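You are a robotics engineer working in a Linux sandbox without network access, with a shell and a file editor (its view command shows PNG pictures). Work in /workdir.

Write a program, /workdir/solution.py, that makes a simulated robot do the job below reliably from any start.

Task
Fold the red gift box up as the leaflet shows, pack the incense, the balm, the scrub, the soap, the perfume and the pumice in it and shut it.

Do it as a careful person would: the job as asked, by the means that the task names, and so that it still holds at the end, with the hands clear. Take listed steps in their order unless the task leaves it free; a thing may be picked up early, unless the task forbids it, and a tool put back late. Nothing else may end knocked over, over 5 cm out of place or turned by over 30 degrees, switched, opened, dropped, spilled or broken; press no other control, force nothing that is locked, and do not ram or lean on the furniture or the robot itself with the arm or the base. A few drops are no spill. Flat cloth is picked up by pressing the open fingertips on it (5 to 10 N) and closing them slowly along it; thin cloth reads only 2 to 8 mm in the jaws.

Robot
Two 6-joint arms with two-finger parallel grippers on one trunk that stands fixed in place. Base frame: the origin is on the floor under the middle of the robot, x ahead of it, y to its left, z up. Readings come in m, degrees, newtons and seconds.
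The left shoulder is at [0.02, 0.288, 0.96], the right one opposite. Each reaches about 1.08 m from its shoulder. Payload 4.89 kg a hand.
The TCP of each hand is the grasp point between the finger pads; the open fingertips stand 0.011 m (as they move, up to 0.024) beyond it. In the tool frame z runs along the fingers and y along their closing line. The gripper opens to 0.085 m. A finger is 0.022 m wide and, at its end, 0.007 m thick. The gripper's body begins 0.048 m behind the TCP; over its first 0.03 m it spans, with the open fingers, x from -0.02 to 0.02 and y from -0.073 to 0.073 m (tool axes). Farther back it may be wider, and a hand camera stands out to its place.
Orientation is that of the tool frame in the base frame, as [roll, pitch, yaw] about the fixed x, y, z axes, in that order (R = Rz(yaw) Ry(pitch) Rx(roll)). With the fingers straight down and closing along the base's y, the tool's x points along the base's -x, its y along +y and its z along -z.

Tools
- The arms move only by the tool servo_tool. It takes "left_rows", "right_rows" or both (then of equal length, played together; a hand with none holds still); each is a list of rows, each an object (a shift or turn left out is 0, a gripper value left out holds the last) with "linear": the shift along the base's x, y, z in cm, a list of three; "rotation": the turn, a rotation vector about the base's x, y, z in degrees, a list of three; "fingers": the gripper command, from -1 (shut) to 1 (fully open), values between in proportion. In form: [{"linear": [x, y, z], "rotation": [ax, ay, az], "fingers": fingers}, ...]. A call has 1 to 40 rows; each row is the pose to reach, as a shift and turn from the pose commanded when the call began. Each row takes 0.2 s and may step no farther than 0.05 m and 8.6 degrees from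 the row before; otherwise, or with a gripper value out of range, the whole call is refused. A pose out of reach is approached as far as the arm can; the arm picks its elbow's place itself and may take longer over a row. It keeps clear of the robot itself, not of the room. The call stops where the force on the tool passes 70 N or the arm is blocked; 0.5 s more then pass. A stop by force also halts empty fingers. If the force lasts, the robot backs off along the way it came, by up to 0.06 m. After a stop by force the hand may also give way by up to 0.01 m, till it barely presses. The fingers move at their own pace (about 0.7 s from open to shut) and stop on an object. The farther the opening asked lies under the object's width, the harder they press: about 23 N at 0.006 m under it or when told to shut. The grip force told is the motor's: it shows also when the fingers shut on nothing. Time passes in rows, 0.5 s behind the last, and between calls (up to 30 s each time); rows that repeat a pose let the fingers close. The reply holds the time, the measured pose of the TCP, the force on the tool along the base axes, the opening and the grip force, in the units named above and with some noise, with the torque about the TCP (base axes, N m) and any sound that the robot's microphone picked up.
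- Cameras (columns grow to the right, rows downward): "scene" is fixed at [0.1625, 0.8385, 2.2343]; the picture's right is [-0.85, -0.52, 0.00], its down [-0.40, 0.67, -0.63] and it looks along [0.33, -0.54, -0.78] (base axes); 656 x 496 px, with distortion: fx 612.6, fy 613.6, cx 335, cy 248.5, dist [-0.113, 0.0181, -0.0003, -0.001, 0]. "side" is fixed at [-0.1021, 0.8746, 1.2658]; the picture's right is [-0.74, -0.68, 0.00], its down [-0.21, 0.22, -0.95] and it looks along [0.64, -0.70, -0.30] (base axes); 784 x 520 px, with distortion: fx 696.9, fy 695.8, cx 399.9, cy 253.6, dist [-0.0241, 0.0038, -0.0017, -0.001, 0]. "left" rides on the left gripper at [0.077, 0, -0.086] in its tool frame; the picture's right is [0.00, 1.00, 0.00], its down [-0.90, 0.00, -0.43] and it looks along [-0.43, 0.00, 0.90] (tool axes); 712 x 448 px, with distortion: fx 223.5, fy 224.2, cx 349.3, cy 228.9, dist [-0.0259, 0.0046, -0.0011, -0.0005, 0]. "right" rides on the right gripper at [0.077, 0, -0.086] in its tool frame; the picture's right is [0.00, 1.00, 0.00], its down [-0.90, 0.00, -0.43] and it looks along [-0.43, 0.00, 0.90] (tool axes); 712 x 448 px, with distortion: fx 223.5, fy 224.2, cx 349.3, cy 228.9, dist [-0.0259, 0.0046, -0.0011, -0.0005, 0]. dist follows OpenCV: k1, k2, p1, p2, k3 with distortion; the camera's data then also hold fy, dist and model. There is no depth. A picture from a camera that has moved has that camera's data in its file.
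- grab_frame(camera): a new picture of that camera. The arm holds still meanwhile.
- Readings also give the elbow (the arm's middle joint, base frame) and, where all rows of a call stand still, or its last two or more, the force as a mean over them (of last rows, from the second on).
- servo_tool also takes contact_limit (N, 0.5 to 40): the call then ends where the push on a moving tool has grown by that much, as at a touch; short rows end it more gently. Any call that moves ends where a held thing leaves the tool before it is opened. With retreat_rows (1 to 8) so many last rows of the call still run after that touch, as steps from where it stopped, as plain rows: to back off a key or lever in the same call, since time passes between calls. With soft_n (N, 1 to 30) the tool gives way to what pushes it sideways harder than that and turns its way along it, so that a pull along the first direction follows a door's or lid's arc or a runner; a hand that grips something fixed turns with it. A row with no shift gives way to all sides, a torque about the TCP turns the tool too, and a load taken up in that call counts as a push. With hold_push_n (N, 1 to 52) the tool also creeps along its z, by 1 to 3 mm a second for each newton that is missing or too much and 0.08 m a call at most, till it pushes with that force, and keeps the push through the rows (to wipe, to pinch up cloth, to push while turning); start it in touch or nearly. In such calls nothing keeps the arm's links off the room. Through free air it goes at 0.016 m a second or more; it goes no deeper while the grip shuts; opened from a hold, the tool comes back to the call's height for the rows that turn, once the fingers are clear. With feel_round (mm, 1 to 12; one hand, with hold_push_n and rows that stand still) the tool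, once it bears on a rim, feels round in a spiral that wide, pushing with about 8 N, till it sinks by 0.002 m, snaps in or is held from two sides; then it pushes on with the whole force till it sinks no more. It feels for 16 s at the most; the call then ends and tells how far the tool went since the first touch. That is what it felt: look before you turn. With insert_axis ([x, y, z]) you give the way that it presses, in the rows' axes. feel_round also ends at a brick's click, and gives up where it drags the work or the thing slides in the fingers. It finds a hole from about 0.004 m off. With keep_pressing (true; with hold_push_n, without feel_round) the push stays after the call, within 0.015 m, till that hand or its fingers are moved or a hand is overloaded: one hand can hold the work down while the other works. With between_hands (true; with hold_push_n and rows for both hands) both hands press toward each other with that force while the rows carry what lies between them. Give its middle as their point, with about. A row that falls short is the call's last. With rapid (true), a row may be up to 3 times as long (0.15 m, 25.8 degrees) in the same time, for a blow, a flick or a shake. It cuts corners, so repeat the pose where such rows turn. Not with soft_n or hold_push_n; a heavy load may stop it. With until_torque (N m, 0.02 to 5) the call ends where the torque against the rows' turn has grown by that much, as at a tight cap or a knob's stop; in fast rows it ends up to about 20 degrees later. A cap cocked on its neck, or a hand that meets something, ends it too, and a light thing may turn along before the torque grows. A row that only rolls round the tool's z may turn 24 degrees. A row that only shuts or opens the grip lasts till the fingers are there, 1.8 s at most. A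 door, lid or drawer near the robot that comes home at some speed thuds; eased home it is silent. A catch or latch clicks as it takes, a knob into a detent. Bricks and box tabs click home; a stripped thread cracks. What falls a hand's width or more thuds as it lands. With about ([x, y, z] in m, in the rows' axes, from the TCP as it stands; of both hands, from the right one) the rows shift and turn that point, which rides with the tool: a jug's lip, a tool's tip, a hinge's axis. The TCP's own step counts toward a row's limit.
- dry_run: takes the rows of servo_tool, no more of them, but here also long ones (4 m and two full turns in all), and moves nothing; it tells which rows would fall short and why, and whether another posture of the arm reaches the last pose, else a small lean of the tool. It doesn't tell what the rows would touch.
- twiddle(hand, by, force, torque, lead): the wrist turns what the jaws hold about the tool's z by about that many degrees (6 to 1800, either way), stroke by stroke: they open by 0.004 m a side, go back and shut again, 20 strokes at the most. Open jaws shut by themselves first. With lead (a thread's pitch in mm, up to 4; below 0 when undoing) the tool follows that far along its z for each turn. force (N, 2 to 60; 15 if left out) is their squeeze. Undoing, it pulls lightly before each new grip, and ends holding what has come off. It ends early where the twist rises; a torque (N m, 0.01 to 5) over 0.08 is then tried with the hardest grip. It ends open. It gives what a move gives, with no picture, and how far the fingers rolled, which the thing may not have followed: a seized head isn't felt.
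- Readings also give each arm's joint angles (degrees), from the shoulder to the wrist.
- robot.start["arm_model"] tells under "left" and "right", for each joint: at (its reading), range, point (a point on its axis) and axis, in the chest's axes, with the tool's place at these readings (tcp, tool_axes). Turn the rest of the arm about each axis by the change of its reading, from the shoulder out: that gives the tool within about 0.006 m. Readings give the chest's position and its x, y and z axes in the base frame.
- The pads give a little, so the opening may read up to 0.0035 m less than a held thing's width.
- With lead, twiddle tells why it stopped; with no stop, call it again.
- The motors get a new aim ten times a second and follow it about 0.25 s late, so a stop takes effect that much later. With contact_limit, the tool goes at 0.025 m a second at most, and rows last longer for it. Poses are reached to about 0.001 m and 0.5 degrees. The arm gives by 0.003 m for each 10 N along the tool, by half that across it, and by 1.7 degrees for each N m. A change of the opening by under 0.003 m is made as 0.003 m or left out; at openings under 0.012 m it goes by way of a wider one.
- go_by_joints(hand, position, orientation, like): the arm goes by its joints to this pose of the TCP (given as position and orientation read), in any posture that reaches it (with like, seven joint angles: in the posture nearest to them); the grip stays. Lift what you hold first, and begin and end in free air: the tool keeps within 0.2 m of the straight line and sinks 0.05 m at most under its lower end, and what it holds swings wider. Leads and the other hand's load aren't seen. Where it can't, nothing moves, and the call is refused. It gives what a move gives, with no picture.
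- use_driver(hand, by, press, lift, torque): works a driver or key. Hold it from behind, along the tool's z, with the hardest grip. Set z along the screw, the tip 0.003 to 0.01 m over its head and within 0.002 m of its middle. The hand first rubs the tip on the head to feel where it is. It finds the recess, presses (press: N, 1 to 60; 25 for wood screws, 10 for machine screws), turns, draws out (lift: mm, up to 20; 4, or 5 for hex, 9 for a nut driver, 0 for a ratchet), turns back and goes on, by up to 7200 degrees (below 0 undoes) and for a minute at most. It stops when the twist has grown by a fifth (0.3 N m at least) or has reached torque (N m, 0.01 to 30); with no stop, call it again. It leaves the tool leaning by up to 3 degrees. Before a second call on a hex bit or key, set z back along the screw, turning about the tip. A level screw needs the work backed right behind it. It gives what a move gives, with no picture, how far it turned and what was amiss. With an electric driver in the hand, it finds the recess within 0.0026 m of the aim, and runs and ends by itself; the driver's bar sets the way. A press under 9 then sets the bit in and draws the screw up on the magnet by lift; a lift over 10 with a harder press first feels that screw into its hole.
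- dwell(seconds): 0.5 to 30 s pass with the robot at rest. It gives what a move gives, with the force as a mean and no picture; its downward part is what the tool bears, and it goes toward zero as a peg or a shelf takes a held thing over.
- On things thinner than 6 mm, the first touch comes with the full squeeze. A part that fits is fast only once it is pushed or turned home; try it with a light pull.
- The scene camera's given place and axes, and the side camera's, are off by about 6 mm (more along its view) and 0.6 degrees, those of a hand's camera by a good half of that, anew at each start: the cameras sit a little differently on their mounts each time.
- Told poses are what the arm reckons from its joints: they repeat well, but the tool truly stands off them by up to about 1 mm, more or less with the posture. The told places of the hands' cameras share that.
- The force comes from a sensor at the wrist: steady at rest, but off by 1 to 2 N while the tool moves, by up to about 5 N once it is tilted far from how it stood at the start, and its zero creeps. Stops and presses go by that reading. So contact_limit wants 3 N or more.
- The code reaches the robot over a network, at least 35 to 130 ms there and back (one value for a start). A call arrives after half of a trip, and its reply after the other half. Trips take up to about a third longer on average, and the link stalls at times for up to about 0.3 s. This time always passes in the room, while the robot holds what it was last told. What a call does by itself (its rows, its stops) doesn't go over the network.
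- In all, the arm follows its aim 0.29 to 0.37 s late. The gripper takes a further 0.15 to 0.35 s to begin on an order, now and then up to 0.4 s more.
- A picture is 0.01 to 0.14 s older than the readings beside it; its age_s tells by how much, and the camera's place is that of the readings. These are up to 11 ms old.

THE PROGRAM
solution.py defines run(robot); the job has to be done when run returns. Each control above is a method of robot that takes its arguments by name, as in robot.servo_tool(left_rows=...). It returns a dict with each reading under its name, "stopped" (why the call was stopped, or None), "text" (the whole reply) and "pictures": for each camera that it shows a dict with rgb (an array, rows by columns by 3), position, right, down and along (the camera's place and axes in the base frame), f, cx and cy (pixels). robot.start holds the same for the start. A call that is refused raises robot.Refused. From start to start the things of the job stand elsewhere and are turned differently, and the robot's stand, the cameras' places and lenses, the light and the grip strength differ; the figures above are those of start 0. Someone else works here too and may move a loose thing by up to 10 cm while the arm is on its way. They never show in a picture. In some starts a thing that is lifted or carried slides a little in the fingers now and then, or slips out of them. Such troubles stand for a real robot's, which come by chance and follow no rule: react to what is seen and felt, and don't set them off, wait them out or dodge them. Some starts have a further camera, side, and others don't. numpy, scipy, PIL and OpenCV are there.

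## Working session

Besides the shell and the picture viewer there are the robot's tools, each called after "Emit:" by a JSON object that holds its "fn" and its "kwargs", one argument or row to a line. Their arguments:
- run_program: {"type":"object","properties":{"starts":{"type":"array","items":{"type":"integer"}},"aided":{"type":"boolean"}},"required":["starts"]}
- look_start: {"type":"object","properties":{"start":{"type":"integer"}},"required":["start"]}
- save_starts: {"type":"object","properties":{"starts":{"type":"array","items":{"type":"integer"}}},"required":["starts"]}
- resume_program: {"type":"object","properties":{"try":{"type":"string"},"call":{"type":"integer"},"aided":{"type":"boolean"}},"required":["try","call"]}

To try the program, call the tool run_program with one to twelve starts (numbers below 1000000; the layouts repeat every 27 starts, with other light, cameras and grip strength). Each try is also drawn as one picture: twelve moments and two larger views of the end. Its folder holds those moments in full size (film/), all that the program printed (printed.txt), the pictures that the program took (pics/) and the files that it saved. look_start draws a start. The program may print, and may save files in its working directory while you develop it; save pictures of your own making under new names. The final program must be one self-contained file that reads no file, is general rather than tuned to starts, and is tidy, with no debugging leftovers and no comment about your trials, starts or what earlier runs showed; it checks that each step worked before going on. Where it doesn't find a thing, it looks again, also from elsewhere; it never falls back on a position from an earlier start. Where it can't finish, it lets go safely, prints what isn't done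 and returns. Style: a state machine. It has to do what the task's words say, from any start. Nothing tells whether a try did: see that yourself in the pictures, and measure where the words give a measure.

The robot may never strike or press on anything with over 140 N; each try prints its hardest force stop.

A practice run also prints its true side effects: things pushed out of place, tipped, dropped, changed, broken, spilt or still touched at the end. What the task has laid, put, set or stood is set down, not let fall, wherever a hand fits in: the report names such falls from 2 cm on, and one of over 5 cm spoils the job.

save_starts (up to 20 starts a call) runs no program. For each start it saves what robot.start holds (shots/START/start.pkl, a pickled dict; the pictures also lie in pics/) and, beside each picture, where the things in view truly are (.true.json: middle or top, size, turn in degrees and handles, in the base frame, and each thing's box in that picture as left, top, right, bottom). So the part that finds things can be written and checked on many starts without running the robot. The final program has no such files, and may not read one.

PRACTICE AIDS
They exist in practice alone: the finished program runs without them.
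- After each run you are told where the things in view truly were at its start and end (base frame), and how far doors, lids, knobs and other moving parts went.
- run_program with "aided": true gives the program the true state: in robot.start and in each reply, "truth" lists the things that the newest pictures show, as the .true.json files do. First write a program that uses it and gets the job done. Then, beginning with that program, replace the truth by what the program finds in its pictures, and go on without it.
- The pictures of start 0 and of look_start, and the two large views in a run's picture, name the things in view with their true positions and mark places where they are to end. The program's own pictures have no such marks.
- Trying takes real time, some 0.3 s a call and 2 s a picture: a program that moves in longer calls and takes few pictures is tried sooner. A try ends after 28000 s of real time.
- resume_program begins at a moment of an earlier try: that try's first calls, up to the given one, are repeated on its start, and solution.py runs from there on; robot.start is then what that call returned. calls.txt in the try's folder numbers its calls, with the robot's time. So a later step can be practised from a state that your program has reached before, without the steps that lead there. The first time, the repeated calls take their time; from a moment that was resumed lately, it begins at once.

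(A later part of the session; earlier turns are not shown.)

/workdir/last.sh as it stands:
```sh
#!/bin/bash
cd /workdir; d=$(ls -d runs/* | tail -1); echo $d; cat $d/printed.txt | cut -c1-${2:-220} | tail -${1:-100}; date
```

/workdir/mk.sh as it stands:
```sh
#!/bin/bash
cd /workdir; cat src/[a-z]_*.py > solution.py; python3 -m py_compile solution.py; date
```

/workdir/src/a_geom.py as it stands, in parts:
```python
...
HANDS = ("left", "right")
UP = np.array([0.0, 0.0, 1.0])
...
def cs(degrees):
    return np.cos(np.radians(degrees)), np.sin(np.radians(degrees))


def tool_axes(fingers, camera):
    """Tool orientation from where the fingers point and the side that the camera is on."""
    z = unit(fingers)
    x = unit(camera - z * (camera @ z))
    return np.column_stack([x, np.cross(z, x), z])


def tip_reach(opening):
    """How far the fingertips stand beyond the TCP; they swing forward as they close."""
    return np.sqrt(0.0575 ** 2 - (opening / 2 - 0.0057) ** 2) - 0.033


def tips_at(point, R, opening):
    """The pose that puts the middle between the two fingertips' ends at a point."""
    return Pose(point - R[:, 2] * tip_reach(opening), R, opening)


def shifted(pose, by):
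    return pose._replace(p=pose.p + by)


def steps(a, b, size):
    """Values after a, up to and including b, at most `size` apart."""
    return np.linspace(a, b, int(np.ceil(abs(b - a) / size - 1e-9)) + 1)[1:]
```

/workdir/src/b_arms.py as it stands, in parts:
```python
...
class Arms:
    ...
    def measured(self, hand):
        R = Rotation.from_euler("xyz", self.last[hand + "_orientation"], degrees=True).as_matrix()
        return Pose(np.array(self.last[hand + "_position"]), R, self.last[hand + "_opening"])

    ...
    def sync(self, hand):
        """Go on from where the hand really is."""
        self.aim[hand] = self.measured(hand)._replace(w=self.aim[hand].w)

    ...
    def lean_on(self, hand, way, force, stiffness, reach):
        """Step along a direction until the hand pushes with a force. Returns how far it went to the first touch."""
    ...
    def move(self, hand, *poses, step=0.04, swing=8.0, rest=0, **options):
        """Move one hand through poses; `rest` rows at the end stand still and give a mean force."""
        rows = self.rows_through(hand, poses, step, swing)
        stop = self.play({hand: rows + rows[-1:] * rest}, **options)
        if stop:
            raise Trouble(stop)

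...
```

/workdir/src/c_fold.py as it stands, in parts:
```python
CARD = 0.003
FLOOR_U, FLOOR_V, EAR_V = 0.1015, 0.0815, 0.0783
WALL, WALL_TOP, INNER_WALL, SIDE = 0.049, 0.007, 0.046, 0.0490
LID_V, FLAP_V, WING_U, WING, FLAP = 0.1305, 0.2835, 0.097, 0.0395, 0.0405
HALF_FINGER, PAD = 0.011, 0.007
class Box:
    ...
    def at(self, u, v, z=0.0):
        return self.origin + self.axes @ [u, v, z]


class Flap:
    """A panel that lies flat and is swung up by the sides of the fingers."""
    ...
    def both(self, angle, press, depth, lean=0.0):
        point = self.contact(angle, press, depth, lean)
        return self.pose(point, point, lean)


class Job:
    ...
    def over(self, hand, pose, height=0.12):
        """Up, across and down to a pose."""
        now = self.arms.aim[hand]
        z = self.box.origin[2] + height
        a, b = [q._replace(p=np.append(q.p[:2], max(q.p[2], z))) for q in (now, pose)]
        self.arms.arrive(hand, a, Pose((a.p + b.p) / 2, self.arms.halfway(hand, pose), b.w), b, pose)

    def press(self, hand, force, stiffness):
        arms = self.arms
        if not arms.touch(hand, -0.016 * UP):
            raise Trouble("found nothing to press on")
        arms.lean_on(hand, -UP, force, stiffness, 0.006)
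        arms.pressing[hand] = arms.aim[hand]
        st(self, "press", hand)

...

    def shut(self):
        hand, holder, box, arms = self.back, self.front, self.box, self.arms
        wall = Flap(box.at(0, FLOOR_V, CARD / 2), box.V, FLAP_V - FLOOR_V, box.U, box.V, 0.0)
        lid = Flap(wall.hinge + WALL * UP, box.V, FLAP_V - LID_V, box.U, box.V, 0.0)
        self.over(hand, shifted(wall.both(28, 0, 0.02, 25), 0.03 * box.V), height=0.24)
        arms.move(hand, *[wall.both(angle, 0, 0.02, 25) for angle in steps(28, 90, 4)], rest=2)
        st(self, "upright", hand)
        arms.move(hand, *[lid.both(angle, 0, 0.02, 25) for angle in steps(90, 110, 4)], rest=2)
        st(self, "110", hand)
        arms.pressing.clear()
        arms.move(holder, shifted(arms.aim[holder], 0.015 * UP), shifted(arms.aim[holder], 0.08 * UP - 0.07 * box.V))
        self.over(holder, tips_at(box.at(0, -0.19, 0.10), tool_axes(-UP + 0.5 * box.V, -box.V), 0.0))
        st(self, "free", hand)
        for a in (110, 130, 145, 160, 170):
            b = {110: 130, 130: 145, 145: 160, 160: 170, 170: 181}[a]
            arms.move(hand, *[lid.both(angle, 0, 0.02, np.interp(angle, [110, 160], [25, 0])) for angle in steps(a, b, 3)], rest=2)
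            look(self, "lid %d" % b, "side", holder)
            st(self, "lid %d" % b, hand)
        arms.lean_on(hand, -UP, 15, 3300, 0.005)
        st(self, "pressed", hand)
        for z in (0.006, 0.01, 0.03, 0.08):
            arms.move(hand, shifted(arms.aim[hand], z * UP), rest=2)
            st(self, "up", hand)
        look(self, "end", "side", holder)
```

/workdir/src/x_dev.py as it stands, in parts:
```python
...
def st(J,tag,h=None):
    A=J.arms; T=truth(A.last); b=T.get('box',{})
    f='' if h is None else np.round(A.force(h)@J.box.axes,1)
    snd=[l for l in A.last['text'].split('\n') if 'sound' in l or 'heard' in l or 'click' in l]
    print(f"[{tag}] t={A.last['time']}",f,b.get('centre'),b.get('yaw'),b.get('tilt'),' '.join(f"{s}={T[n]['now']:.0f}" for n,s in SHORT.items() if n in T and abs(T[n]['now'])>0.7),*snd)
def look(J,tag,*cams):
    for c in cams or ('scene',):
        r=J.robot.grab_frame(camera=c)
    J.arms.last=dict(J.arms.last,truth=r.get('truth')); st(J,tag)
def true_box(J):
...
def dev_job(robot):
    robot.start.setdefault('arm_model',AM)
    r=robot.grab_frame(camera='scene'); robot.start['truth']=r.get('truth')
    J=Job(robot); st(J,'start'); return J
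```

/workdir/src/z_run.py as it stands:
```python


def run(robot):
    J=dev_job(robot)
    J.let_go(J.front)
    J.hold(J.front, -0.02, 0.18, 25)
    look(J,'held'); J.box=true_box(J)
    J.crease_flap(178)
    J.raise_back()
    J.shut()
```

Emit:
{"fn": "resume_program", "kwargs": {
  "try": "024_start3",
  "call": 204,
  "aided": true
}}

```text
start 3: the program crashed; ended at 441 s after 2 calls; force stops 0; side effects: none; picture: runs/025_start3/film.png
truly, at the start (base frame, m): red gift box middle [0.755, 0.047, 0.741], turned -175.0 degrees; incense middle [1.02, 0.349, 0.751], turned 4.0 degrees; red gift box inside top [0.755, 0.045, 0.743], turned -175.0 degrees; balm middle [0.828, 0.366, 0.751], turned 72.0 degrees; scrub middle [0.908, 0.261, 0.751], turned 23.0 degrees; soap middle [0.93, -0.348, 0.75], turned -129.0 degrees; perfume middle [0.732, -0.415, 0.751], turned -44.0 degrees; pumice middle [0.83, -0.407, 0.749], turned -4.0 degrees; red gift box right lid wing middle [0.658, -0.173, 0.741], turned to 0.0 degrees (shut 90.0, open 0.0); red gift box lid flap middle [0.782, -0.256, 0.741], turned to 0.0 degrees (shut 90.0, open 0.0); red gift box right back ear middle [0.639, -0.069, 0.741], turned to 0.0 degrees (shut 90.0, open 0.0); red gift box lid middle [0.773, -0.159, 0.741], turned to 0.0 degrees (shut 90.0, open 0.0); red gift box right front ear middle [0.62, 0.143, 0.741], turned to -0.0 degrees (shut 90.0, open 0.0); red gift box inner wall middle [0.741, 0.208, 0.741], turned to -0.0 degrees (shut 90.0, open 0.0); red gift box back wall middle [0.764, -0.059, 0.741], turned to -0.0 degrees (shut 90.0, open 0.0); red gift box wall top middle [0.743, 0.181, 0.741], turned to -0.0 degrees (shut 90.0, open 0.0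)
truly, at the end (base frame, m): red gift box middle [0.682, 0.041, 0.742], turned -179.0 degrees; incense middle [1.02, 0.349, 0.751], turned 4.0 degrees; red gift box inside top [0.682, 0.039, 0.743], turned -179.0 degrees; balm middle [0.828, 0.366, 0.751], turned 72.0 degrees; scrub middle [0.908, 0.261, 0.751], turned 23.0 degrees; soap middle [0.93, -0.348, 0.75], turned -129.0 degrees; perfume middle [0.732, -0.415, 0.751], turned -44.0 degrees; pumice middle [0.83, -0.407, 0.749], turned -4.0 degrees; red gift box right lid wing middle [0.591, -0.172, 0.76], turned to 90.7 degrees (shut 90.0, open 0.0); red gift box lid middle [0.687, -0.167, 0.741], turned to 0.1 degrees (shut 90.0, open 0.0); red gift box back wall middle [0.685, -0.066, 0.742], turned to -0.1 degrees (shut 90.0, open 0.0); red gift box left lid wing middle [0.783, -0.167, 0.76], turned to 94.3 degrees (shut 90.0, open 0.0); red gift box left back ear middle [0.758, -0.037, 0.765], turned to 87.4 degrees (shut 90.0, open 0.0); red gift box right back ear middle [0.61, -0.04, 0.766], turned to 87.7 degrees (shut 90.0, open 0.0); red gift box lid flap middle [0.69, -0.263, 0.742], turned to 0.2 degrees (shut 90.0, open 0.0); red gift box left side middle [0.783, 0.043, 0.766], turned to 91.4 degrees (shut 90.0, open 0.0)
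truly, parts that move: red gift box right lid wing turns from 90 (shut) to 0 (open) degrees: 0 at the start, 0 to 172 on the way, 90.7 at the end; red gift box lid flap turns from 90 (shut) to 0 (open) degrees: 0 at the start, 0 to 0.2 on the way, 0.2 at the end; red gift box right back ear turns from 90 (shut) to 0 (open) degrees: 0 at the start, 0 to 87.8 on the way, 87.7 at the end; red gift box lid turns from 90 (shut) to 0 (open) degrees: 0 at the start, 0 to 0.1 on the way, 0.1 at the end; red gift box right front ear turns from 90 (shut) to 0 (open) degrees: -0 at the start, -0 to -0 on the way, -0 at the end; red gift box inner wall turns from 90 (shut) to 0 (open) degrees: -0 at the start, -0 to 85.6 on the way, 85.6 at the end; red gift box back wall turns from 90 (shut) to 0 (open) degrees: -0 at the start, -0.1 to -0 on the way, -0.1 at the end; red gift box wall top turns from 90 (shut) to 0 (open) degrees: -0 at the start, -0 to 93.5 on the way, 93.5 at the end
[start] t=438.9  [0.682, 0.041, 0.742] -179.0 0 ls=91 rbe=88 lbe=87 rw=91 lw=94
Traceback (most recent call last):
  File "solution.py", line 558, in run
    J.let_go(J.front)
    ~~~~~~~~^^^^^^^^^
  File "solution.py", line 294, in let_go
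    self.arms.arrive(hand, shifted(self.arms.aim[hand], 0.03 * UP), step=0.015)
    ~~~~~~~~~~~~~~~~^^^^^^^^^^^^^^^^^^^^^^^^^^^^^^^^^^^^^^^^^^^^^^^^^^^^^^^^^^^
  File "solution.py", line 197, in arrive
    self.move(hand, *poses, rest=3, **options)
    ~~~~~~~~~^^^^^^^^^^^^^^^^^^^^^^^^^^^^^^^^^
  File "solution.py", line 193, in move
    raise Trouble(stop)
<run_path>.Trouble: the left hand fell short
```

```bash
cd /workdir && ./last.sh | head -30
```

```text
runs/025_start3
[start] t=438.9  [0.682, 0.041, 0.742] -179.0 0 ls=91 rbe=88 lbe=87 rw=91 lw=94
Traceback (most recent call last):
  File "solution.py", line 558, in run
    J.let_go(J.front)
    ~~~~~~~~^^^^^^^^^
  File "solution.py", line 294, in let_go
    self.arms.arrive(hand, shifted(self.arms.aim[hand], 0.03 * UP), step=0.015)
    ~~~~~~~~~~~~~~~~^^^^^^^^^^^^^^^^^^^^^^^^^^^^^^^^^^^^^^^^^^^^^^^^^^^^^^^^^^^
  File "solution.py", line 197, in arrive
    self.move(hand, *poses, rest=3, **options)
    ~~~~~~~~~^^^^^^^^^^^^^^^^^^^^^^^^^^^^^^^^^
  File "solution.py", line 193, in move
    raise Trouble(stop)
<run_path>.Trouble: the left hand fell short
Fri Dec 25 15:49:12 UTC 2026
```

```bash
cd /workdir && python3 - <<'E'
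s=open('src/x_dev.py').read()
s=s.replace("    J=Job(robot); st(J,'start'); return J","""    J=Job(robot); st(J,'start')
    for h in HANDS:
        if np.linalg.norm(robot.start[h+'_ft_force'])>6:
            J.arms.last=robot.servo_tool(**{h+'_rows':[{'linear':[0,0,z]} for z in (1.5,3,3,3)]}); J.arms.sync(h)
    return J""")
open('src/x_dev.py','w').write(s)
E
sed -i '/J.let_go(J.front)/d' src/z_run.py; ./mk.sh
```

```text
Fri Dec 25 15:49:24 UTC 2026
```

Emit:
{"fn": "resume_program", "kwargs": {
  "try": "024_start3",
  "call": 204,
  "aided": true
}}

```text
start 3: the program crashed; ended at 545 s after 55 calls; force stops 0; side effects: gift set flap is still touched; gift set lid is still touched; picture: runs/026_start3/film.png
truly, at the start (base frame, m): red gift box middle [0.755, 0.047, 0.741], turned -175.0 degrees; incense middle [1.02, 0.349, 0.751], turned 4.0 degrees; red gift box inside top [0.755, 0.045, 0.743], turned -175.0 degrees; balm middle [0.828, 0.366, 0.751], turned 72.0 degrees; scrub middle [0.908, 0.261, 0.751], turned 23.0 degrees; soap middle [0.93, -0.348, 0.75], turned -129.0 degrees; perfume middle [0.732, -0.415, 0.751], turned -44.0 degrees; pumice middle [0.83, -0.407, 0.749], turned -4.0 degrees; red gift box right lid wing middle [0.658, -0.173, 0.741], turned to 0.0 degrees (shut 90.0, open 0.0); red gift box lid flap middle [0.782, -0.256, 0.741], turned to 0.0 degrees (shut 90.0, open 0.0); red gift box right back ear middle [0.639, -0.069, 0.741], turned to 0.0 degrees (shut 90.0, open 0.0); red gift box lid middle [0.773, -0.159, 0.741], turned to 0.0 degrees (shut 90.0, open 0.0); red gift box right front ear middle [0.62, 0.143, 0.741], turned to -0.0 degrees (shut 90.0, open 0.0); red gift box inner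 wall middle [0.741, 0.208, 0.741], turned to -0.0 degrees (shut 90.0, open 0.0); red gift box back wall middle [0.764, -0.059, 0.741], turned to -0.0 degrees (shut 90.0, open 0.0); red gift box wall top middle [0.743, 0.181, 0.741], turned to -0.0 degrees (shut 90.0, open 0.0)
truly, at the end (base frame, m): red gift box middle [0.676, 0.351, 0.744], turned -179.0 degrees; incense middle [1.02, 0.349, 0.751], turned 4.0 degrees; red gift box inside top [0.676, 0.349, 0.745], turned -179.0 degrees; balm middle [0.828, 0.366, 0.751], turned 72.0 degrees; scrub middle [0.908, 0.261, 0.751], turned 23.0 degrees; soap middle [0.93, -0.348, 0.75], turned -129.0 degrees; perfume middle [0.732, -0.415, 0.751], turned -44.0 degrees; pumice middle [0.83, -0.407, 0.749], turned -4.0 degrees; red gift box lid flap middle [0.681, 0.111, 0.866], turned to 92.0 degrees (shut 90.0, open 0.0); red gift box lid middle [0.68, 0.163, 0.808], turned to 3.8 degrees (shut 90.0, open 0.0); red gift box back wall middle [0.678, 0.248, 0.754], turned to 31.1 degrees (shut 90.0, open 0.0); red gift box right back ear middle [0.604, 0.27, 0.766], turned to 87.6 degrees (shut 90.0, open 0.0); red gift box right lid wing middle [0.583, 0.169, 0.825], turned to 90.6 degrees (shut 90.0, open 0.0); red gift box left back ear middle [0.751, 0.272, 0.765], turned to 87.3 degrees (shut 90.0, open 0.0); red gift box left lid wing middle [0.775, 0.172, 0.825], turned to 94.2 degrees (shut 90.0, open 0.0); red gift box right side middle [0.575, 0.349, 0.768], turned to 89.6 degrees (shut 90.0, open 0.0)
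truly, parts that move: red gift box right lid wing turns from 90 (shut) to 0 (open) degrees: 0 at the start, 0 to 90.7 on the way, 90.6 at the end; red gift box lid flap turns from 90 (shut) to 0 (open) degrees: 0 at the start, 0 to 172 on the way, 92 at the end; red gift box right back ear turns from 90 (shut) to 0 (open) degrees: 0 at the start, 0 to 90 on the way, 87.6 at the end; red gift box lid turns from 90 (shut) to 0 (open) degrees: 0 at the start, 0 to 19 on the way, 3.8 at the end; red gift box right front ear turns from 90 (shut) to 0 (open) degrees: -0 at the start, -0 to -0 on the way, -0 at the end; red gift box inner wall turns from 90 (shut) to 0 (open) degrees: -0 at the start, -0 to 85.9 on the way, 85.9 at the end; red gift box back wall turns from 90 (shut) to 0 (open) degrees: -0 at the start, -0.1 to 90.5 on the way, 31.1 at the end; red gift box wall top turns from 90 (shut) to 0 (open) degrees: -0 at the start, -0 to 93.3 on the way, 93.2 at the end
be=88 lbe=87 wt=93 iw=86 flap=92
[back] t=488.7  [0.683, 0.041, 0.741] -179.0 0 rs=90 ls=91 rbe=88 lbe=87 wt=93 iw=86 flap=92
[swung] t=507.9 [-2.   0.6 -0.5] [0.684, 0.041, 0.741] -178.0 0 rs=90 ls=91 rbe=89 lbe=89 iw=86 bw=86 flap=92 rw=91
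[left] t=513.2 [-1.6 -0.7 -0.8] [0.684, 0.041, 0.741] -178.0 0 rs=90 ls=91 rbe=88 lbe=88 iw=86 bw=32 flap=91 rw=91
[back] t=513.2  [0.684, 0.041, 0.741] -178.0 0 rs=90 ls=91 rbe=88 lbe=88 iw=86 bw=32 flap=91 rw=91
[upright] t=520.9 [-1.6  0.3 -0.4] [0.684, 0.041, 0.741] -178.0 0 rs=90 ls=91 rbe=89 lbe=89 iw=86 bw=85 lid=7 flap=91
[110] t=522.9 [-1.3  0.9  0.4] [0.684, 0.041, 0.741] -178.0 0 rs=90 ls=91 rbe=90 lbe=90 iw=86 bw=90 lid=19 flap=91
[free] t=528.4 [-1.4 -0.2 -0.7] [0.682, 0.173, 0.741] -179.0 0 rs=90 fw=89 wt=93 iw=86 lid=7 flap=91 rw=91 lw=94
[lid 130] t=531.6  [0.681, 0.22, 0.741] -179.0 0 rs=90 fw=89 wt=93 iw=86 lid=7 flap=91 rw=91 lw=94
[lid 130] t=531.6 [-0.9  0.1 -0.1] [0.681, 0.22, 0.741] -179.0 0 rs=90 fw=89 wt=93 iw=86 lid=7 flap=91 rw=91 lw=94
[lid 145] t=534.1  [0.68, 0.262, 0.741] -180.0 0 rbe=88 wt=93 iw=86 bw=50 lid=6 flap=91 rw=91 lw=94
[lid 145] t=534.1 [-0.7  0.2  0.3] [0.68, 0.262, 0.741] -180.0 0 rbe=88 wt=93 iw=86 bw=50 lid=6 flap=91 rw=91 lw=94
[lid 160] t=536.3  [0.679, 0.317, 0.741] -180.0 0 rs=90 rbe=88 lbe=88 bw=39 lid=5 flap=91 rw=91 lw=94
[lid 160] t=536.3 [0.2 0.2 0.1] [0.679, 0.317, 0.741] -180.0 0 rs=90 rbe=88 lbe=88 bw=39 lid=5 flap=91 rw=91 lw=94
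[lid 170] t=538.2  [0.679, 0.34, 0.741] -180.0 0 rs=90 rbe=88 lbe=88 bw=33 lid=4 flap=91 rw=91 lw=94
[lid 170] t=538.2 [ 0.1 -0.1  0.3] [0.679, 0.34, 0.741] -180.0 0 rs=90 rbe=88 lbe=88 bw=33 lid=4 flap=91 rw=91 lw=94
[lid 181] t=540.2  [0.678, 0.346, 0.741] -180.0 0 rs=90 rbe=88 lbe=87 bw=32 lid=4 flap=91 rw=91 lw=94
[lid 181] t=540.2 [ 0.1 -0.   0.4] [0.678, 0.346, 0.741] -180.0 0 rs=90 rbe=88 lbe=87 bw=32 lid=4 flap=91 rw=91 lw=94
Traceback (most recent call last):
  File "solution.py", line 566, in run
    J.shut()
    ~~~~~~^^
  File "solution.py", line 516, in shut
    arms.lean_on(hand, -UP, 15, 3300, 0.005)
    ~~~~~~~~~~~~^^^^^^^^^^^^^^^^^^^^^^^^^^^^
  File "solution.py", line 182, in lean_on
    raise Trouble("the %s hand felt nothing to push on" % hand)
<run_path>.Trouble: the right hand felt nothing to push on
```

```bash
cd /workdir && ./last.sh | head -30
```

```text
runs/026_start3
[start] t=438.9  [0.682, 0.041, 0.742] -179.0 0 ls=91 rbe=88 lbe=87 rw=91 lw=94
[press] t=448.2 [ 7.6 -3.5 25.1] [0.682, 0.041, 0.741] -179.0 0 ls=91 rbe=88 lbe=87 rw=91 lw=94
[held] t=448.2  [0.682, 0.041, 0.741] -179.0 0 ls=91 rbe=88 lbe=87 rw=91 lw=94
[table] t=462.6 [-0.2  0.8  1. ] [0.683, 0.04, 0.741] -179.0 0 ls=91 rbe=88 lbe=87 rw=91 lw=94
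[edge -0.0012 -0.0008] t=467.0 [0.7 8.6 1.3] [0.683, 0.04, 0.741] -179.0 0 ls=91 rbe=88 lbe=87 rw=91 lw=94
[A] t=469.0 [ 1.  10.9  0.6] [0.683, 0.041, 0.742] -179.0 0 ls=91 rbe=88 lbe=87 flap=8 rw=91 lw=94
[lifted] t=472.4 [-2.7 11.6  1.4] [0.683, 0.041, 0.742] -179.0 0 ls=91 rbe=88 lbe=87 flap=34 rw=91 lw=94
[swung] t=477.7 [ 0.4  3.9 10.8] [0.683, 0.041, 0.742] -179.0 0 ls=91 rbe=88 lbe=87 flap=172 rw=91 lw=94
[left] t=480.5 [ 0.2 -0.4 -0.6] [0.683, 0.041, 0.742] -179.0 0 ls=91 rbe=88 lbe=87 flap=92 rw=91 lw=94
[press] t=488.7 [ 7.3 -1.1 21.8] [0.683, 0.041, 0.741] -179.0 0 rs=90 ls=91 rbe=88 lbe=87 wt=93 iw=86 flap=92
[back] t=488.7  [0.683, 0.041, 0.741] -179.0 0 rs=90 ls=91 rbe=88 lbe=87 wt=93 iw=86 flap=92
[swung] t=507.9 [-2.   0.6 -0.5] [0.684, 0.041, 0.741] -178.0 0 rs=90 ls=91 rbe=89 lbe=89 iw=86 bw=86 flap=92 rw=91
[left] t=513.2 [-1.6 -0.7 -0.8] [0.684, 0.041, 0.741] -178.0 0 rs=90 ls=91 rbe=88 lbe=88 iw=86 bw=32 flap=91 rw=91
[back] t=513.2  [0.684, 0.041, 0.741] -178.0 0 rs=90 ls=91 rbe=88 lbe=88 iw=86 bw=32 flap=91 rw=91
[upright] t=520.9 [-1.6  0.3 -0.4] [0.684, 0.041, 0.741] -178.0 0 rs=90 ls=91 rbe=89 lbe=89 iw=86 bw=85 lid=7 flap=91
[110] t=522.9 [-1.3  0.9  0.4] [0.684, 0.041, 0.741] -178.0 0 rs=90 ls=91 rbe=90 lbe=90 iw=86 bw=90 lid=19 flap=91
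[free] t=528.4 [-1.4 -0.2 -0.7] [0.682, 0.173, 0.741] -179.0 0 rs=90 fw=89 wt=93 iw=86 lid=7 flap=91 rw=91 lw=94
[lid 130] t=531.6  [0.681, 0.22, 0.741] -179.0 0 rs=90 fw=89 wt=93 iw=86 lid=7 flap=91 rw=91 lw=94
[lid 130] t=531.6 [-0.9  0.1 -0.1] [0.681, 0.22, 0.741] -179.0 0 rs=90 fw=89 wt=93 iw=86 lid=7 flap=91 rw=91 lw=94
[lid 145] t=534.1  [0.68, 0.262, 0.741] -180.0 0 rbe=88 wt=93 iw=86 bw=50 lid=6 flap=91 rw=91 lw=94
[lid 145] t=534.1 [-0.7  0.2  0.3] [0.68, 0.262, 0.741] -180.0 0 rbe=88 wt=93 iw=86 bw=50 lid=6 flap=91 rw=91 lw=94
[lid 160] t=536.3  [0.679, 0.317, 0.741] -180.0 0 rs=90 rbe=88 lbe=88 bw=39 lid=5 flap=91 rw=91 lw=94
[lid 160] t=536.3 [0.2 0.2 0.1] [0.679, 0.317, 0.741] -180.0 0 rs=90 rbe=88 lbe=88 bw=39 lid=5 flap=91 rw=91 lw=94
[lid 170] t=538.2  [0.679, 0.34, 0.741] -180.0 0 rs=90 rbe=88 lbe=88 bw=33 lid=4 flap=91 rw=91 lw=94
[lid 170] t=538.2 [ 0.1 -0.1  0.3] [0.679, 0.34, 0.741] -180.0 0 rs=90 rbe=88 lbe=88 bw=33 lid=4 flap=91 rw=91 lw=94
[lid 181] t=540.2  [0.678, 0.346, 0.741] -180.0 0 rs=90 rbe=88 lbe=87 bw=32 lid=4 flap=91 rw=91 lw=94
[lid 181] t=540.2 [ 0.1 -0.   0.4] [0.678, 0.346, 0.741] -180.0 0 rs=90 rbe=88 lbe=87 bw=32 lid=4 flap=91 rw=91 lw=94
Traceback (most recent call last):
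```

```bash
cd /workdir && grep -n "513.2" runs/026_start3/calls.txt; python3 - <<'E'
s=open('/workdir/src/c_fold.py').read()
i=s.index("    def shut(self):")
s=s[:i]+'''    def hold_rim(self, hand, force):
        box = self.box
        c, s = cs(40)
        R = tool_axes(-UP * c + box.V * s, -box.V)
        self.over(hand, tips_at(box.at(0.0, -FLOOR_V - 0.003, 0.062), R, 0.0))
        self.press(hand, force, 1800)

    def shut(self):
        hand, holder, box, arms = self.back, self.front, self.box, self.arms
        wall = Flap(box.at(0, FLOOR_V, CARD / 2), box.V, FLAP_V - FLOOR_V, box.U, box.V, 0.0)
        lid = Flap(wall.hinge + WALL * UP, box.V, FLAP_V - LID_V, box.U, box.V, 0.0)
        self.over(hand, shifted(wall.both(20, 0, 0.02, 25), 0.02 * box.V), height=0.24)
        arms.move(hand, *[wall.both(angle, 0, 0.02, 25) for angle in steps(20, 90, 4)], rest=2)
        st(self, "upright", hand)
        for a, b in ((90, 120), (120, 135), (135, 150), (150, 160)):
            arms.move(hand, *[lid.both(angle, 0, 0.02, np.interp(angle, [110, 160], [25, 0])) for angle in steps(a, b, 3)], rest=2)
            look(self, "lid %d" % b, "side", holder)
            st(self, "lid %d" % b, hand)
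        arms.pressing.clear()
        arms.move(holder, shifted(arms.aim[holder], 0.015 * UP), shifted(arms.aim[holder], 0.03 * UP - 0.05 * box.V))
        st(self, "free", hand)
        for a, b in ((160, 166), (166, 172), (172, 180)):
            arms.move(hand, *[shifted(lid.both(angle, 0, 0.02, 0), box.V * np.interp(angle, [160, 166, 172, 180], [0, 0.006, 0.004, 0])) for angle in steps(a, b, 2)], rest=2)
            look(self, "lid %d" % b, "side", holder)
            st(self, "lid %d" % b, hand)
        arms.lean_on(hand, -UP, 15, 3300, 0.005)
        st(self, "pressed", hand)
        for z in (0.006, 0.01, 0.03, 0.08):
            arms.move(hand, shifted(arms.aim[hand], z * UP), rest=2)
            st(self, "up", hand)
        look(self, "end", "side", holder)
'''
open('/workdir/src/c_fold.py','w').write(s)
open('/workdir/src/z_run.py','w').write('''

def run(robot):
    J=dev_job(robot)
    look(J,'held'); J.box=true_box(J)
    J.hold_rim(J.front,20)
    look(J,'held'); J.box=true_box(J)
    J.shut()
''')
E
./mk.sh
```

```text
235:235 513.2 s servo_tool
236:236 513.2 s grab_frame
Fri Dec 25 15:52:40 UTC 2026
```

Emit:
{"fn": "resume_program", "kwargs": {
  "try": "026_start3",
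  "call": 236,
  "aided": true
}}

```text
start 3: the program crashed; ended at 548 s after 29 calls; force stops 1, the hardest at 70 N; side effects: gift set lid is still touched; picture: runs/027_start3/film.png
truly, at the start (base frame, m): red gift box middle [0.755, 0.047, 0.741], turned -175.0 degrees; incense middle [1.02, 0.349, 0.751], turned 4.0 degrees; red gift box inside top [0.755, 0.045, 0.743], turned -175.0 degrees; balm middle [0.828, 0.366, 0.751], turned 72.0 degrees; scrub middle [0.908, 0.261, 0.751], turned 23.0 degrees; soap middle [0.93, -0.348, 0.75], turned -129.0 degrees; perfume middle [0.732, -0.415, 0.751], turned -44.0 degrees; pumice middle [0.83, -0.407, 0.749], turned -4.0 degrees; red gift box right lid wing middle [0.658, -0.173, 0.741], turned to 0.0 degrees (shut 90.0, open 0.0); red gift box lid flap middle [0.782, -0.256, 0.741], turned to 0.0 degrees (shut 90.0, open 0.0); red gift box right back ear middle [0.639, -0.069, 0.741], turned to 0.0 degrees (shut 90.0, open 0.0); red gift box lid middle [0.773, -0.159, 0.741], turned to 0.0 degrees (shut 90.0, open 0.0); red gift box right front ear middle [0.62, 0.143, 0.741], turned to -0.0 degrees (shut 90.0, open 0.0); red gift box inner wall middle [0.741, 0.208, 0.741], turned to -0.0 degrees (shut 90.0, open 0.0); red gift box back wall middle [0.764, -0.059, 0.741], turned to -0.0 degrees (shut 90.0, open 0.0); red gift box wall top middle [0.743, 0.181, 0.741], turned to -0.0 degrees (shut 90.0, open 0.0)
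truly, at the end (base frame, m): red gift box middle [0.687, 0.044, 0.741], turned -178.0 degrees; incense middle [1.02, 0.349, 0.751], turned 4.0 degrees; balm middle [0.828, 0.366, 0.751], turned 72.0 degrees; scrub middle [0.908, 0.261, 0.751], turned 23.0 degrees; soap middle [0.93, -0.348, 0.75], turned -129.0 degrees; perfume middle [0.732, -0.415, 0.751], turned -44.0 degrees; pumice middle [0.83, -0.407, 0.749], turned -4.0 degrees; red gift box lid flap middle [0.684, 0.115, 0.812], turned to 91.6 degrees (shut 90.0, open 0.0); red gift box lid middle [0.688, 0.037, 0.811], turned to 73.9 degrees (shut 90.0, open 0.0); red gift box wall top middle [0.684, 0.123, 0.79], turned to 95.0 degrees (shut 90.0, open 0.0); red gift box front wall middle [0.684, 0.126, 0.766], turned to 89.4 degrees (shut 90.0, open 0.0); red gift box left lid wing middle [0.783, 0.049, 0.794], turned to 94.2 degrees (shut 90.0, open 0.0); red gift box right lid wing middle [0.591, 0.041, 0.794], turned to 90.7 degrees (shut 90.0, open 0.0); red gift box left side middle [0.788, 0.049, 0.766], turned to 91.1 degrees (shut 90.0, open 0.0); red gift box right side middle [0.586, 0.04, 0.766], turned to 89.7 degrees (shut 90.0, open 0.0); red gift box back wall middle [0.691, -0.037, 0.766], turned to 90.6 degrees (shut 90.0, open 0.0)
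truly, parts that move: red gift box right lid wing turns from 90 (shut) to 0 (open) degrees: 0 at the start, 0 to 90.7 on the way, 90.7 at the end; red gift box lid flap turns from 90 (shut) to 0 (open) degrees: 0 at the start, 0 to 172 on the way, 91.6 at the end; red gift box right back ear turns from 90 (shut) to 0 (open) degrees: 0 at the start, 0 to 89.3 on the way, 88.1 at the end; red gift box lid turns from 90 (shut) to 0 (open) degrees: 0 at the start, -0.2 to 74.4 on the way, 73.9 at the end; red gift box right front ear turns from 90 (shut) to 0 (open) degrees: -0 at the start, -0 to -0 on the way, -0 at the end; red gift box inner wall turns from 90 (shut) to 0 (open) degrees: -0 at the start, -0 to 86.4 on the way, 84.2 at the end; red gift box back wall turns from 90 (shut) to 0 (open) degrees: -0 at the start, -0.1 to 90.6 on the way, 90.6 at the end; red gift box wall top turns from 90 (shut) to 0 (open) degrees: -0 at the start, -0 to 95 on the way, 95 at the end
4, 0.741] -178.0 0 rs=90 ls=91 fw=90 wt=93 iw=86 lid=7 flap=91 rw=91 lw=94
[lid 120] t=534.2  [0.684, 0.04, 0.742] -178.0 0 rs=90 ls=91 fw=90 wt=93 iw=86 lid=29 flap=91 rw=91 lw=94
[lid 120] t=534.2 [-2.   0.9  0.3] [0.684, 0.04, 0.742] -178.0 0 rs=90 ls=91 fw=90 wt=93 iw=86 lid=29 flap=91 rw=91 lw=94
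[lid 135] t=536.4  [0.684, 0.04, 0.741] -178.0 0 rs=90 ls=91 fw=90 wt=93 iw=86 lid=44 flap=91 rw=91 lw=94
[lid 135] t=536.4 [-1.   0.8  0.7] [0.684, 0.04, 0.741] -178.0 0 rs=90 ls=91 fw=90 wt=93 iw=86 lid=44 flap=91 rw=91 lw=94
[lid 150] t=538.6  [0.684, 0.04, 0.741] -178.0 0 rs=90 ls=91 fw=90 wt=93 iw=86 lid=60 flap=91 rw=91 lw=94
[lid 150] t=538.6 [-0.5  0.8  0.7] [0.684, 0.04, 0.741] -178.0 0 rs=90 ls=91 fw=90 wt=93 iw=86 lid=60 flap=91 rw=91 lw=94
[lid 160] t=540.6  [0.684, 0.04, 0.741] -178.0 0 rs=90 ls=91 fw=90 wt=93 iw=86 lid=70 flap=91 rw=91 lw=94
[lid 160] t=540.6 [-0.3  0.5  1. ] [0.684, 0.04, 0.741] -178.0 0 rs=90 ls=91 fw=90 wt=93 iw=86 lid=70 flap=91 rw=91 lw=94
[free] t=542.0 [0.2 0.1 0.6] [0.684, 0.039, 0.741] -178.0 0 rs=90 ls=91 fw=89 wt=93 iw=86 lid=70 flap=91 rw=91 lw=94
[lid 166] t=543.6  [0.684, 0.039, 0.741] -178.0 0 rs=90 ls=91 fw=89 wt=93 iw=86 lid=74 flap=91 rw=91 lw=94
[lid 166] t=543.6 [ 0.8 -0.3  5.2] [0.684, 0.039, 0.741] -178.0 0 rs=90 ls=91 fw=89 wt=93 iw=86 lid=74 flap=91 rw=91 lw=94
[lid 172] t=545.4  [0.685, 0.041, 0.741] -178.0 0 rs=90 ls=91 fw=89 wt=95 iw=84 lid=74 flap=91 rw=91 lw=94
[lid 172] t=545.4 [ 4.1  9.4 29.8] [0.685, 0.041, 0.741] -178.0 0 rs=90 ls=91 fw=89 wt=95 iw=84 lid=74 flap=91 rw=91 lw=94
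Traceback (most recent call last):
  File "solution.py", line 572, in run
    J.shut()
    ~~~~~~^^
  File "solution.py", line 520, in shut
    arms.move(hand, *[shifted(lid.both(angle, 0, 0.02, 0), box.V * np.interp(angle, [160, 166, 172, 180], [0, 0.006, 0.004, 0])) for angle in steps(a, b, 2)], rest=2)
    ~~~~~~~~~^^^^^^^^^^^^^^^^^^^^^^^^^^^^^^^^^^^^^^^^^^^^^^^^^^^^^^^^^^^^^^^^^^^^^^^^^^^^^^^^^^^^^^^^^^^^^^^^^^^^^^^^^^^^^^^^^^^^^^^^^^^^^^^^^^^^^^^^^^^^^^^^^^^^^^^^^
  File "solution.py", line 193, in move
    raise Trouble(stop)
<run_path>.Trouble: stopped in row 6 (right hand): the force on the tool passed its limit at 70 N (the readings are from after the stop); the commanded pose is now the measured one
```

```bash
cd /workdir && ./last.sh | head -12
```

```text
runs/027_start3
[start] t=513.2  [0.684, 0.041, 0.741] -178.0 0 rs=90 ls=91 rbe=88 lbe=88 iw=86 bw=32 flap=91 rw=91
[held] t=514.7  [0.683, 0.041, 0.741] -178.0 0 rs=90 rbe=88 lbe=88 wt=93 iw=86 bw=32 flap=91 rw=91
[press] t=522.9 [ 2.6 -4.6 16.2] [0.683, 0.041, 0.741] -178.0 0 rs=90 ls=91 fw=90 wt=93 iw=86 flap=91 rw=91
[held] t=522.9  [0.683, 0.041, 0.741] -178.0 0 rs=90 ls=91 lbe=88 fw=90 wt=93 iw=86 flap=91 rw=91
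[upright] t=531.2 [-1.7  0.4 -0.7] [0.684, 0.04, 0.741] -178.0 0 rs=90 ls=91 fw=90 wt=93 iw=86 lid=7 flap=91 rw=91 lw=94
[lid 120] t=534.2  [0.684, 0.04, 0.742] -178.0 0 rs=90 ls=91 fw=90 wt=93 iw=86 lid=29 flap=91 rw=91 lw=94
[lid 120] t=534.2 [-2.   0.9  0.3] [0.684, 0.04, 0.742] -178.0 0 rs=90 ls=91 fw=90 wt=93 iw=86 lid=29 flap=91 rw=91 lw=94
[lid 135] t=536.4  [0.684, 0.04, 0.741] -178.0 0 rs=90 ls=91 fw=90 wt=93 iw=86 lid=44 flap=91 rw=91 lw=94
[lid 135] t=536.4 [-1.   0.8  0.7] [0.684, 0.04, 0.741] -178.0 0 rs=90 ls=91 fw=90 wt=93 iw=86 lid=44 flap=91 rw=91 lw=94
[lid 150] t=538.6  [0.684, 0.04, 0.741] -178.0 0 rs=90 ls=91 fw=90 wt=93 iw=86 lid=60 flap=91 rw=91 lw=94
[lid 150] t=538.6 [-0.5  0.8  0.7] [0.684, 0.04, 0.741] -178.0 0 rs=90 ls=91 fw=90 wt=93 iw=86 lid=60 flap=91 rw=91 lw=94
```

```bash
cd /workdir && python3 - <<'E'
s=open('/workdir/src/c_fold.py').read()
i=s.index("    def hold_rim(self")
s=s[:i]+'''    def hold_rim(self, hand, force):
        box = self.box
        c, s = cs(20)
        R = tool_axes(-UP * c + box.V * s, -box.V)
        self.over(hand, tips_at(box.at(0.0, -0.0695 - HALF_FINGER * c, 0.062), R, 0.0))
        self.press(hand, force, 2400)
        tip = self.arms.measured(hand)
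        print((tip.p + tip.R[:, 2] * tip_reach(0) + HALF_FINGER * (box.V * c + UP * s) - box.origin) @ box.axes)

    def shut(self):
        hand, holder, box, arms = self.back, self.front, self.box, self.arms
        wall = Flap(box.at(0, FLOOR_V, CARD / 2), box.V, FLAP_V - FLOOR_V, box.U, box.V, 0.0)
        lid = Flap(wall.hinge + WALL * UP, box.V, FLAP_V - LID_V, box.U, box.V, 0.0)
        self.over(hand, shifted(wall.both(20, 0, 0.02, 25), 0.02 * box.V), height=0.24)
        arms.move(hand, *[wall.both(angle, 0, 0.02, 25) for angle in steps(20, 90, 4)], rest=2)
        st(self, "upright", hand)
        pose = lambda angle: lid.both(angle, 0, np.interp(angle, [110, 150], [0.02, 0.05]), 25)
        for a, b in ((90, 150), (150, 160), (160, 163), (163, 166), (166, 169)):
            arms.move(hand, *[pose(angle) for angle in steps(a, b, 3)], rest=2)
            look(self, "lid %d" % b, "side")
            st(self, "lid %d" % b, hand)
        arms.pressing.clear()
        arms.move(holder, shifted(arms.aim[holder], 0.015 * UP), shifted(arms.aim[holder], 0.03 * UP - 0.05 * box.V))
        st(self, "free", hand)
        for a, b in ((169, 174), (174, 178)):
            arms.move(hand, *[pose(angle) for angle in steps(a, b, 2)], rest=2)
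            look(self, "lid %d" % b, "side", holder)
            st(self, "lid %d" % b, hand)
        arms.lean_on(hand, -UP, 15, 3300, 0.005)
        st(self, "pressed", hand)
        for z in (0.006, 0.01, 0.03, 0.08):
            arms.move(hand, shifted(arms.aim[hand], z * UP), rest=2)
            st(self, "up", hand)
        look(self, "end", "side", holder)
'''
open('/workdir/src/c_fold.py','w').write(s)
E
./mk.sh
```

```text
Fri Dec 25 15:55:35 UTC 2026
```

Emit:
{"fn": "resume_program", "kwargs": {
  "try": "026_start3",
  "call": 236,
  "aided": true
}}

```text
start 3: the program ran to its end; ended at 558 s after 36 calls; force stops 0; side effects: gift set lid is still touched; picture: runs/028_start3/film.png
truly, at the start (base frame, m): red gift box middle [0.755, 0.047, 0.741], turned -175.0 degrees; incense middle [1.02, 0.349, 0.751], turned 4.0 degrees; red gift box inside top [0.755, 0.045, 0.743], turned -175.0 degrees; balm middle [0.828, 0.366, 0.751], turned 72.0 degrees; scrub middle [0.908, 0.261, 0.751], turned 23.0 degrees; soap middle [0.93, -0.348, 0.75], turned -129.0 degrees; perfume middle [0.732, -0.415, 0.751], turned -44.0 degrees; pumice middle [0.83, -0.407, 0.749], turned -4.0 degrees; red gift box right lid wing middle [0.658, -0.173, 0.741], turned to 0.0 degrees (shut 90.0, open 0.0); red gift box lid flap middle [0.782, -0.256, 0.741], turned to 0.0 degrees (shut 90.0, open 0.0); red gift box right back ear middle [0.639, -0.069, 0.741], turned to 0.0 degrees (shut 90.0, open 0.0); red gift box lid middle [0.773, -0.159, 0.741], turned to 0.0 degrees (shut 90.0, open 0.0); red gift box right front ear middle [0.62, 0.143, 0.741], turned to -0.0 degrees (shut 90.0, open 0.0); red gift box inner wall middle [0.741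, 0.208, 0.741], turned to -0.0 degrees (shut 90.0, open 0.0); red gift box back wall middle [0.764, -0.059, 0.741], turned to -0.0 degrees (shut 90.0, open 0.0); red gift box wall top middle [0.743, 0.181, 0.741], turned to -0.0 degrees (shut 90.0, open 0.0)
truly, at the end (base frame, m): red gift box middle [0.685, 0.042, 0.741], turned -178.0 degrees; incense middle [1.02, 0.349, 0.751], turned 4.0 degrees; balm middle [0.828, 0.366, 0.751], turned 72.0 degrees; scrub middle [0.908, 0.261, 0.751], turned 23.0 degrees; soap middle [0.93, -0.348, 0.75], turned -129.0 degrees; perfume middle [0.732, -0.415, 0.751], turned -44.0 degrees; pumice middle [0.83, -0.407, 0.749], turned -4.0 degrees; red gift box lid flap middle [0.684, 0.06, 0.891], turned to 91.7 degrees (shut 90.0, open 0.0); red gift box wall top middle [0.682, 0.12, 0.79], turned to 93.2 degrees (shut 90.0, open 0.0); red gift box front wall middle [0.682, 0.123, 0.766], turned to 89.4 degrees (shut 90.0, open 0.0); red gift box lid middle [0.686, -0.005, 0.847], turned to 57.8 degrees (shut 90.0, open 0.0); red gift box left lid wing middle [0.781, 0.015, 0.837], turned to 94.2 degrees (shut 90.0, open 0.0); red gift box right lid wing middle [0.589, 0.008, 0.837], turned to 90.4 degrees (shut 90.0, open 0.0); red gift box right side middle [0.583, 0.038, 0.766], turned to 89.6 degrees (shut 90.0, open 0.0); red gift box left side middle [0.786, 0.045, 0.766], turned to 91.1 degrees (shut 90.0, open 0.0); red gift box back wall middle [0.688, -0.047, 0.765], turned to 72.7 degrees (shut 90.0, open 0.0)
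truly, parts that move: red gift box right lid wing turns from 90 (shut) to 0 (open) degrees: 0 at the start, 0 to 90.7 on the way, 90.4 at the end; red gift box lid flap turns from 90 (shut) to 0 (open) degrees: 0 at the start, 0 to 104.2 on the way, 91.7 at the end; red gift box right back ear turns from 90 (shut) to 0 (open) degrees: 0 at the start, 0 to 90 on the way, 90 at the end; red gift box lid turns from 90 (shut) to 0 (open) degrees: 0 at the start, -0.2 to 92 on the way, 57.8 at the end; red gift box right front ear turns from 90 (shut) to 0 (open) degrees: -0 at the start, -0 to -0 on the way, -0 at the end; red gift box inner wall turns from 90 (shut) to 0 (open) degrees: -0 at the start, -0 to 85.9 on the way, 85.9 at the end; red gift box back wall turns from 90 (shut) to 0 (open) degrees: -0 at the start, -0 to 90.5 on the way, 72.7 at the end; red gift box wall top turns from 90 (shut) to 0 (open) degrees: -0 at the start, -0 to 93.3 on the way, 93.2 at the end
=94
[lid 150] t=537.4  [0.684, 0.041, 0.741] -178.0 0 rbe=90 fw=90 wt=93 iw=86 bw=90 lid=59 flap=91 rw=91 lw=94
[lid 150] t=537.4 [-1.8 -0.4  1.5] [0.684, 0.041, 0.741] -178.0 0 rbe=90 fw=90 wt=93 iw=86 bw=90 lid=59 flap=91 rw=91 lw=94
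[lid 160] t=539.3  [0.684, 0.041, 0.741] -178.0 0 rs=90 fw=89 wt=93 iw=86 bw=90 lid=70 flap=98 rw=91 lw=94
[lid 160] t=539.3 [-1.8  0.8  2.6] [0.684, 0.041, 0.741] -178.0 0 rs=90 fw=89 wt=93 iw=86 bw=90 lid=70 flap=98 rw=91 lw=94
[lid 163] t=540.6  [0.684, 0.041, 0.741] -178.0 0 rs=90 fw=89 wt=93 iw=86 bw=90 lid=74 flap=102 rw=91 lw=94
[lid 163] t=540.6 [-2.5  0.3  1.9] [0.684, 0.041, 0.741] -178.0 0 rs=90 fw=89 wt=93 iw=86 bw=90 lid=74 flap=102 rw=91 lw=94
[lid 166] t=541.9  [0.684, 0.041, 0.741] -178.0 0 rs=90 fw=89 wt=93 iw=86 bw=90 lid=78 flap=102 rw=91 lw=94
[lid 166] t=541.9 [-0.4  0.6  2. ] [0.684, 0.041, 0.741] -178.0 0 rs=90 fw=89 wt=93 iw=86 bw=90 lid=78 flap=102 rw=91 lw=94
[lid 169] t=543.2  [0.684, 0.041, 0.741] -178.0 0 rs=90 fw=89 wt=93 iw=86 bw=90 lid=81 flap=104 rw=91 lw=94
[lid 169] t=543.2 [-1.7  0.8  3.4] [0.684, 0.041, 0.741] -178.0 0 rs=90 fw=89 wt=93 iw=86 bw=90 lid=81 flap=104 rw=91 lw=94
[free] t=544.5 [-1.7 -0.3  0.9] [0.684, 0.041, 0.741] -178.0 0 rs=90 fw=89 wt=93 iw=86 bw=90 lid=82 flap=96 rw=91 lw=94
[lid 174] t=546.2  [0.684, 0.041, 0.741] -178.0 0 rs=90 ls=91 fw=89 wt=93 iw=86 bw=90 lid=89 flap=92 rw=91 lw=94
[lid 174] t=546.2 [-1.4 -1.   1.4] [0.684, 0.041, 0.741] -178.0 0 rs=90 ls=91 fw=89 wt=93 iw=86 bw=90 lid=89 flap=92 rw=91 lw=94
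[lid 178] t=547.7  [0.684, 0.041, 0.741] -178.0 0 rs=90 ls=91 fw=89 wt=93 iw=86 bw=90 lid=92 flap=91 rw=91 lw=94
[lid 178] t=547.7 [-0.6 -0.4  4.7] [0.684, 0.041, 0.741] -178.0 0 rs=90 ls=91 fw=89 wt=93 iw=86 bw=90 lid=92 flap=91 rw=91 lw=94
[pressed] t=552.4 [ 3.3  0.8 18.5] [0.685, 0.041, 0.741] -178.0 0 rs=90 ls=91 fw=89 wt=93 iw=86 bw=90 lid=92 flap=91 rw=91 lw=94
[up] t=553.6 [ 0.3 -0.2  7.6] [0.685, 0.041, 0.741] -178.0 0 rs=90 ls=91 fw=89 wt=93 iw=86 bw=90 lid=92 flap=91 rw=91 lw=94
[up] t=554.8 [-1.4 -0.5  0.5] [0.685, 0.041, 0.741] -178.0 0 rs=90 ls=91 fw=89 wt=93 iw=86 bw=90 lid=89 flap=91 rw=91 lw=94
[up] t=556.1 [-1.6 -0.3 -0. ] [0.685, 0.042, 0.741] -178.0 0 rs=90 ls=91 fw=89 wt=93 iw=86 bw=85 lid=74 flap=92 rw=91 lw=94
[up] t=557.5 [-1.5 -0.5  0. ] [0.685, 0.042, 0.741] -178.0 0 rs=90 ls=91 fw=89 wt=93 iw=86 bw=73 lid=58 flap=92 rw=90 lw=94
[end] t=557.5  [0.685, 0.042, 0.741] -178.0 0 rs=90 ls=91 fw=89 wt=93 iw=86 bw=73 lid=58 flap=92 rw=90 lw=94
```

```bash
cd /workdir && ./last.sh | head -14
```

```text
runs/028_start3
[start] t=513.2  [0.684, 0.041, 0.741] -178.0 0 rs=90 ls=91 rbe=88 lbe=88 wt=93 iw=86 bw=32 flap=91 rw=91
[held] t=514.7  [0.684, 0.041, 0.741] -178.0 0 rs=90 ls=91 rbe=88 lbe=88 wt=93 iw=86 bw=32 flap=91 rw=91
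[press] t=524.0 [ 4.8 -0.7 18.9] [0.684, 0.041, 0.741] -178.0 0 rs=90 ls=91 lbe=88 fw=90 wt=93 iw=86 flap=91 rw=91
[-0.0004 -0.0696  0.0555]
[held] t=524.0  [0.684, 0.041, 0.741] -178.0 0 rs=90 ls=91 lbe=88 fw=90 wt=93 iw=86 flap=91 rw=91
[upright] t=532.4 [-1.7  0.2 -0.3] [0.684, 0.041, 0.742] -178.0 1 rs=90 ls=91 fw=90 wt=93 iw=86 lid=7 flap=91 rw=91 lw=94
[lid 150] t=537.4  [0.684, 0.041, 0.741] -178.0 0 rbe=90 fw=90 wt=93 iw=86 bw=90 lid=59 flap=91 rw=91 lw=94
[lid 150] t=537.4 [-1.8 -0.4  1.5] [0.684, 0.041, 0.741] -178.0 0 rbe=90 fw=90 wt=93 iw=86 bw=90 lid=59 flap=91 rw=91 lw=94
[lid 160] t=539.3  [0.684, 0.041, 0.741] -178.0 0 rs=90 fw=89 wt=93 iw=86 bw=90 lid=70 flap=98 rw=91 lw=94
[lid 160] t=539.3 [-1.8  0.8  2.6] [0.684, 0.041, 0.741] -178.0 0 rs=90 fw=89 wt=93 iw=86 bw=90 lid=70 flap=98 rw=91 lw=94
[lid 163] t=540.6  [0.684, 0.041, 0.741] -178.0 0 rs=90 fw=89 wt=93 iw=86 bw=90 lid=74 flap=102 rw=91 lw=94
[lid 163] t=540.6 [-2.5  0.3  1.9] [0.684, 0.041, 0.741] -178.0 0 rs=90 fw=89 wt=93 iw=86 bw=90 lid=74 flap=102 rw=91 lw=94
[lid 166] t=541.9  [0.684, 0.041, 0.741] -178.0 0 rs=90 fw=89 wt=93 iw=86 bw=90 lid=78 flap=102 rw=91 lw=94
```

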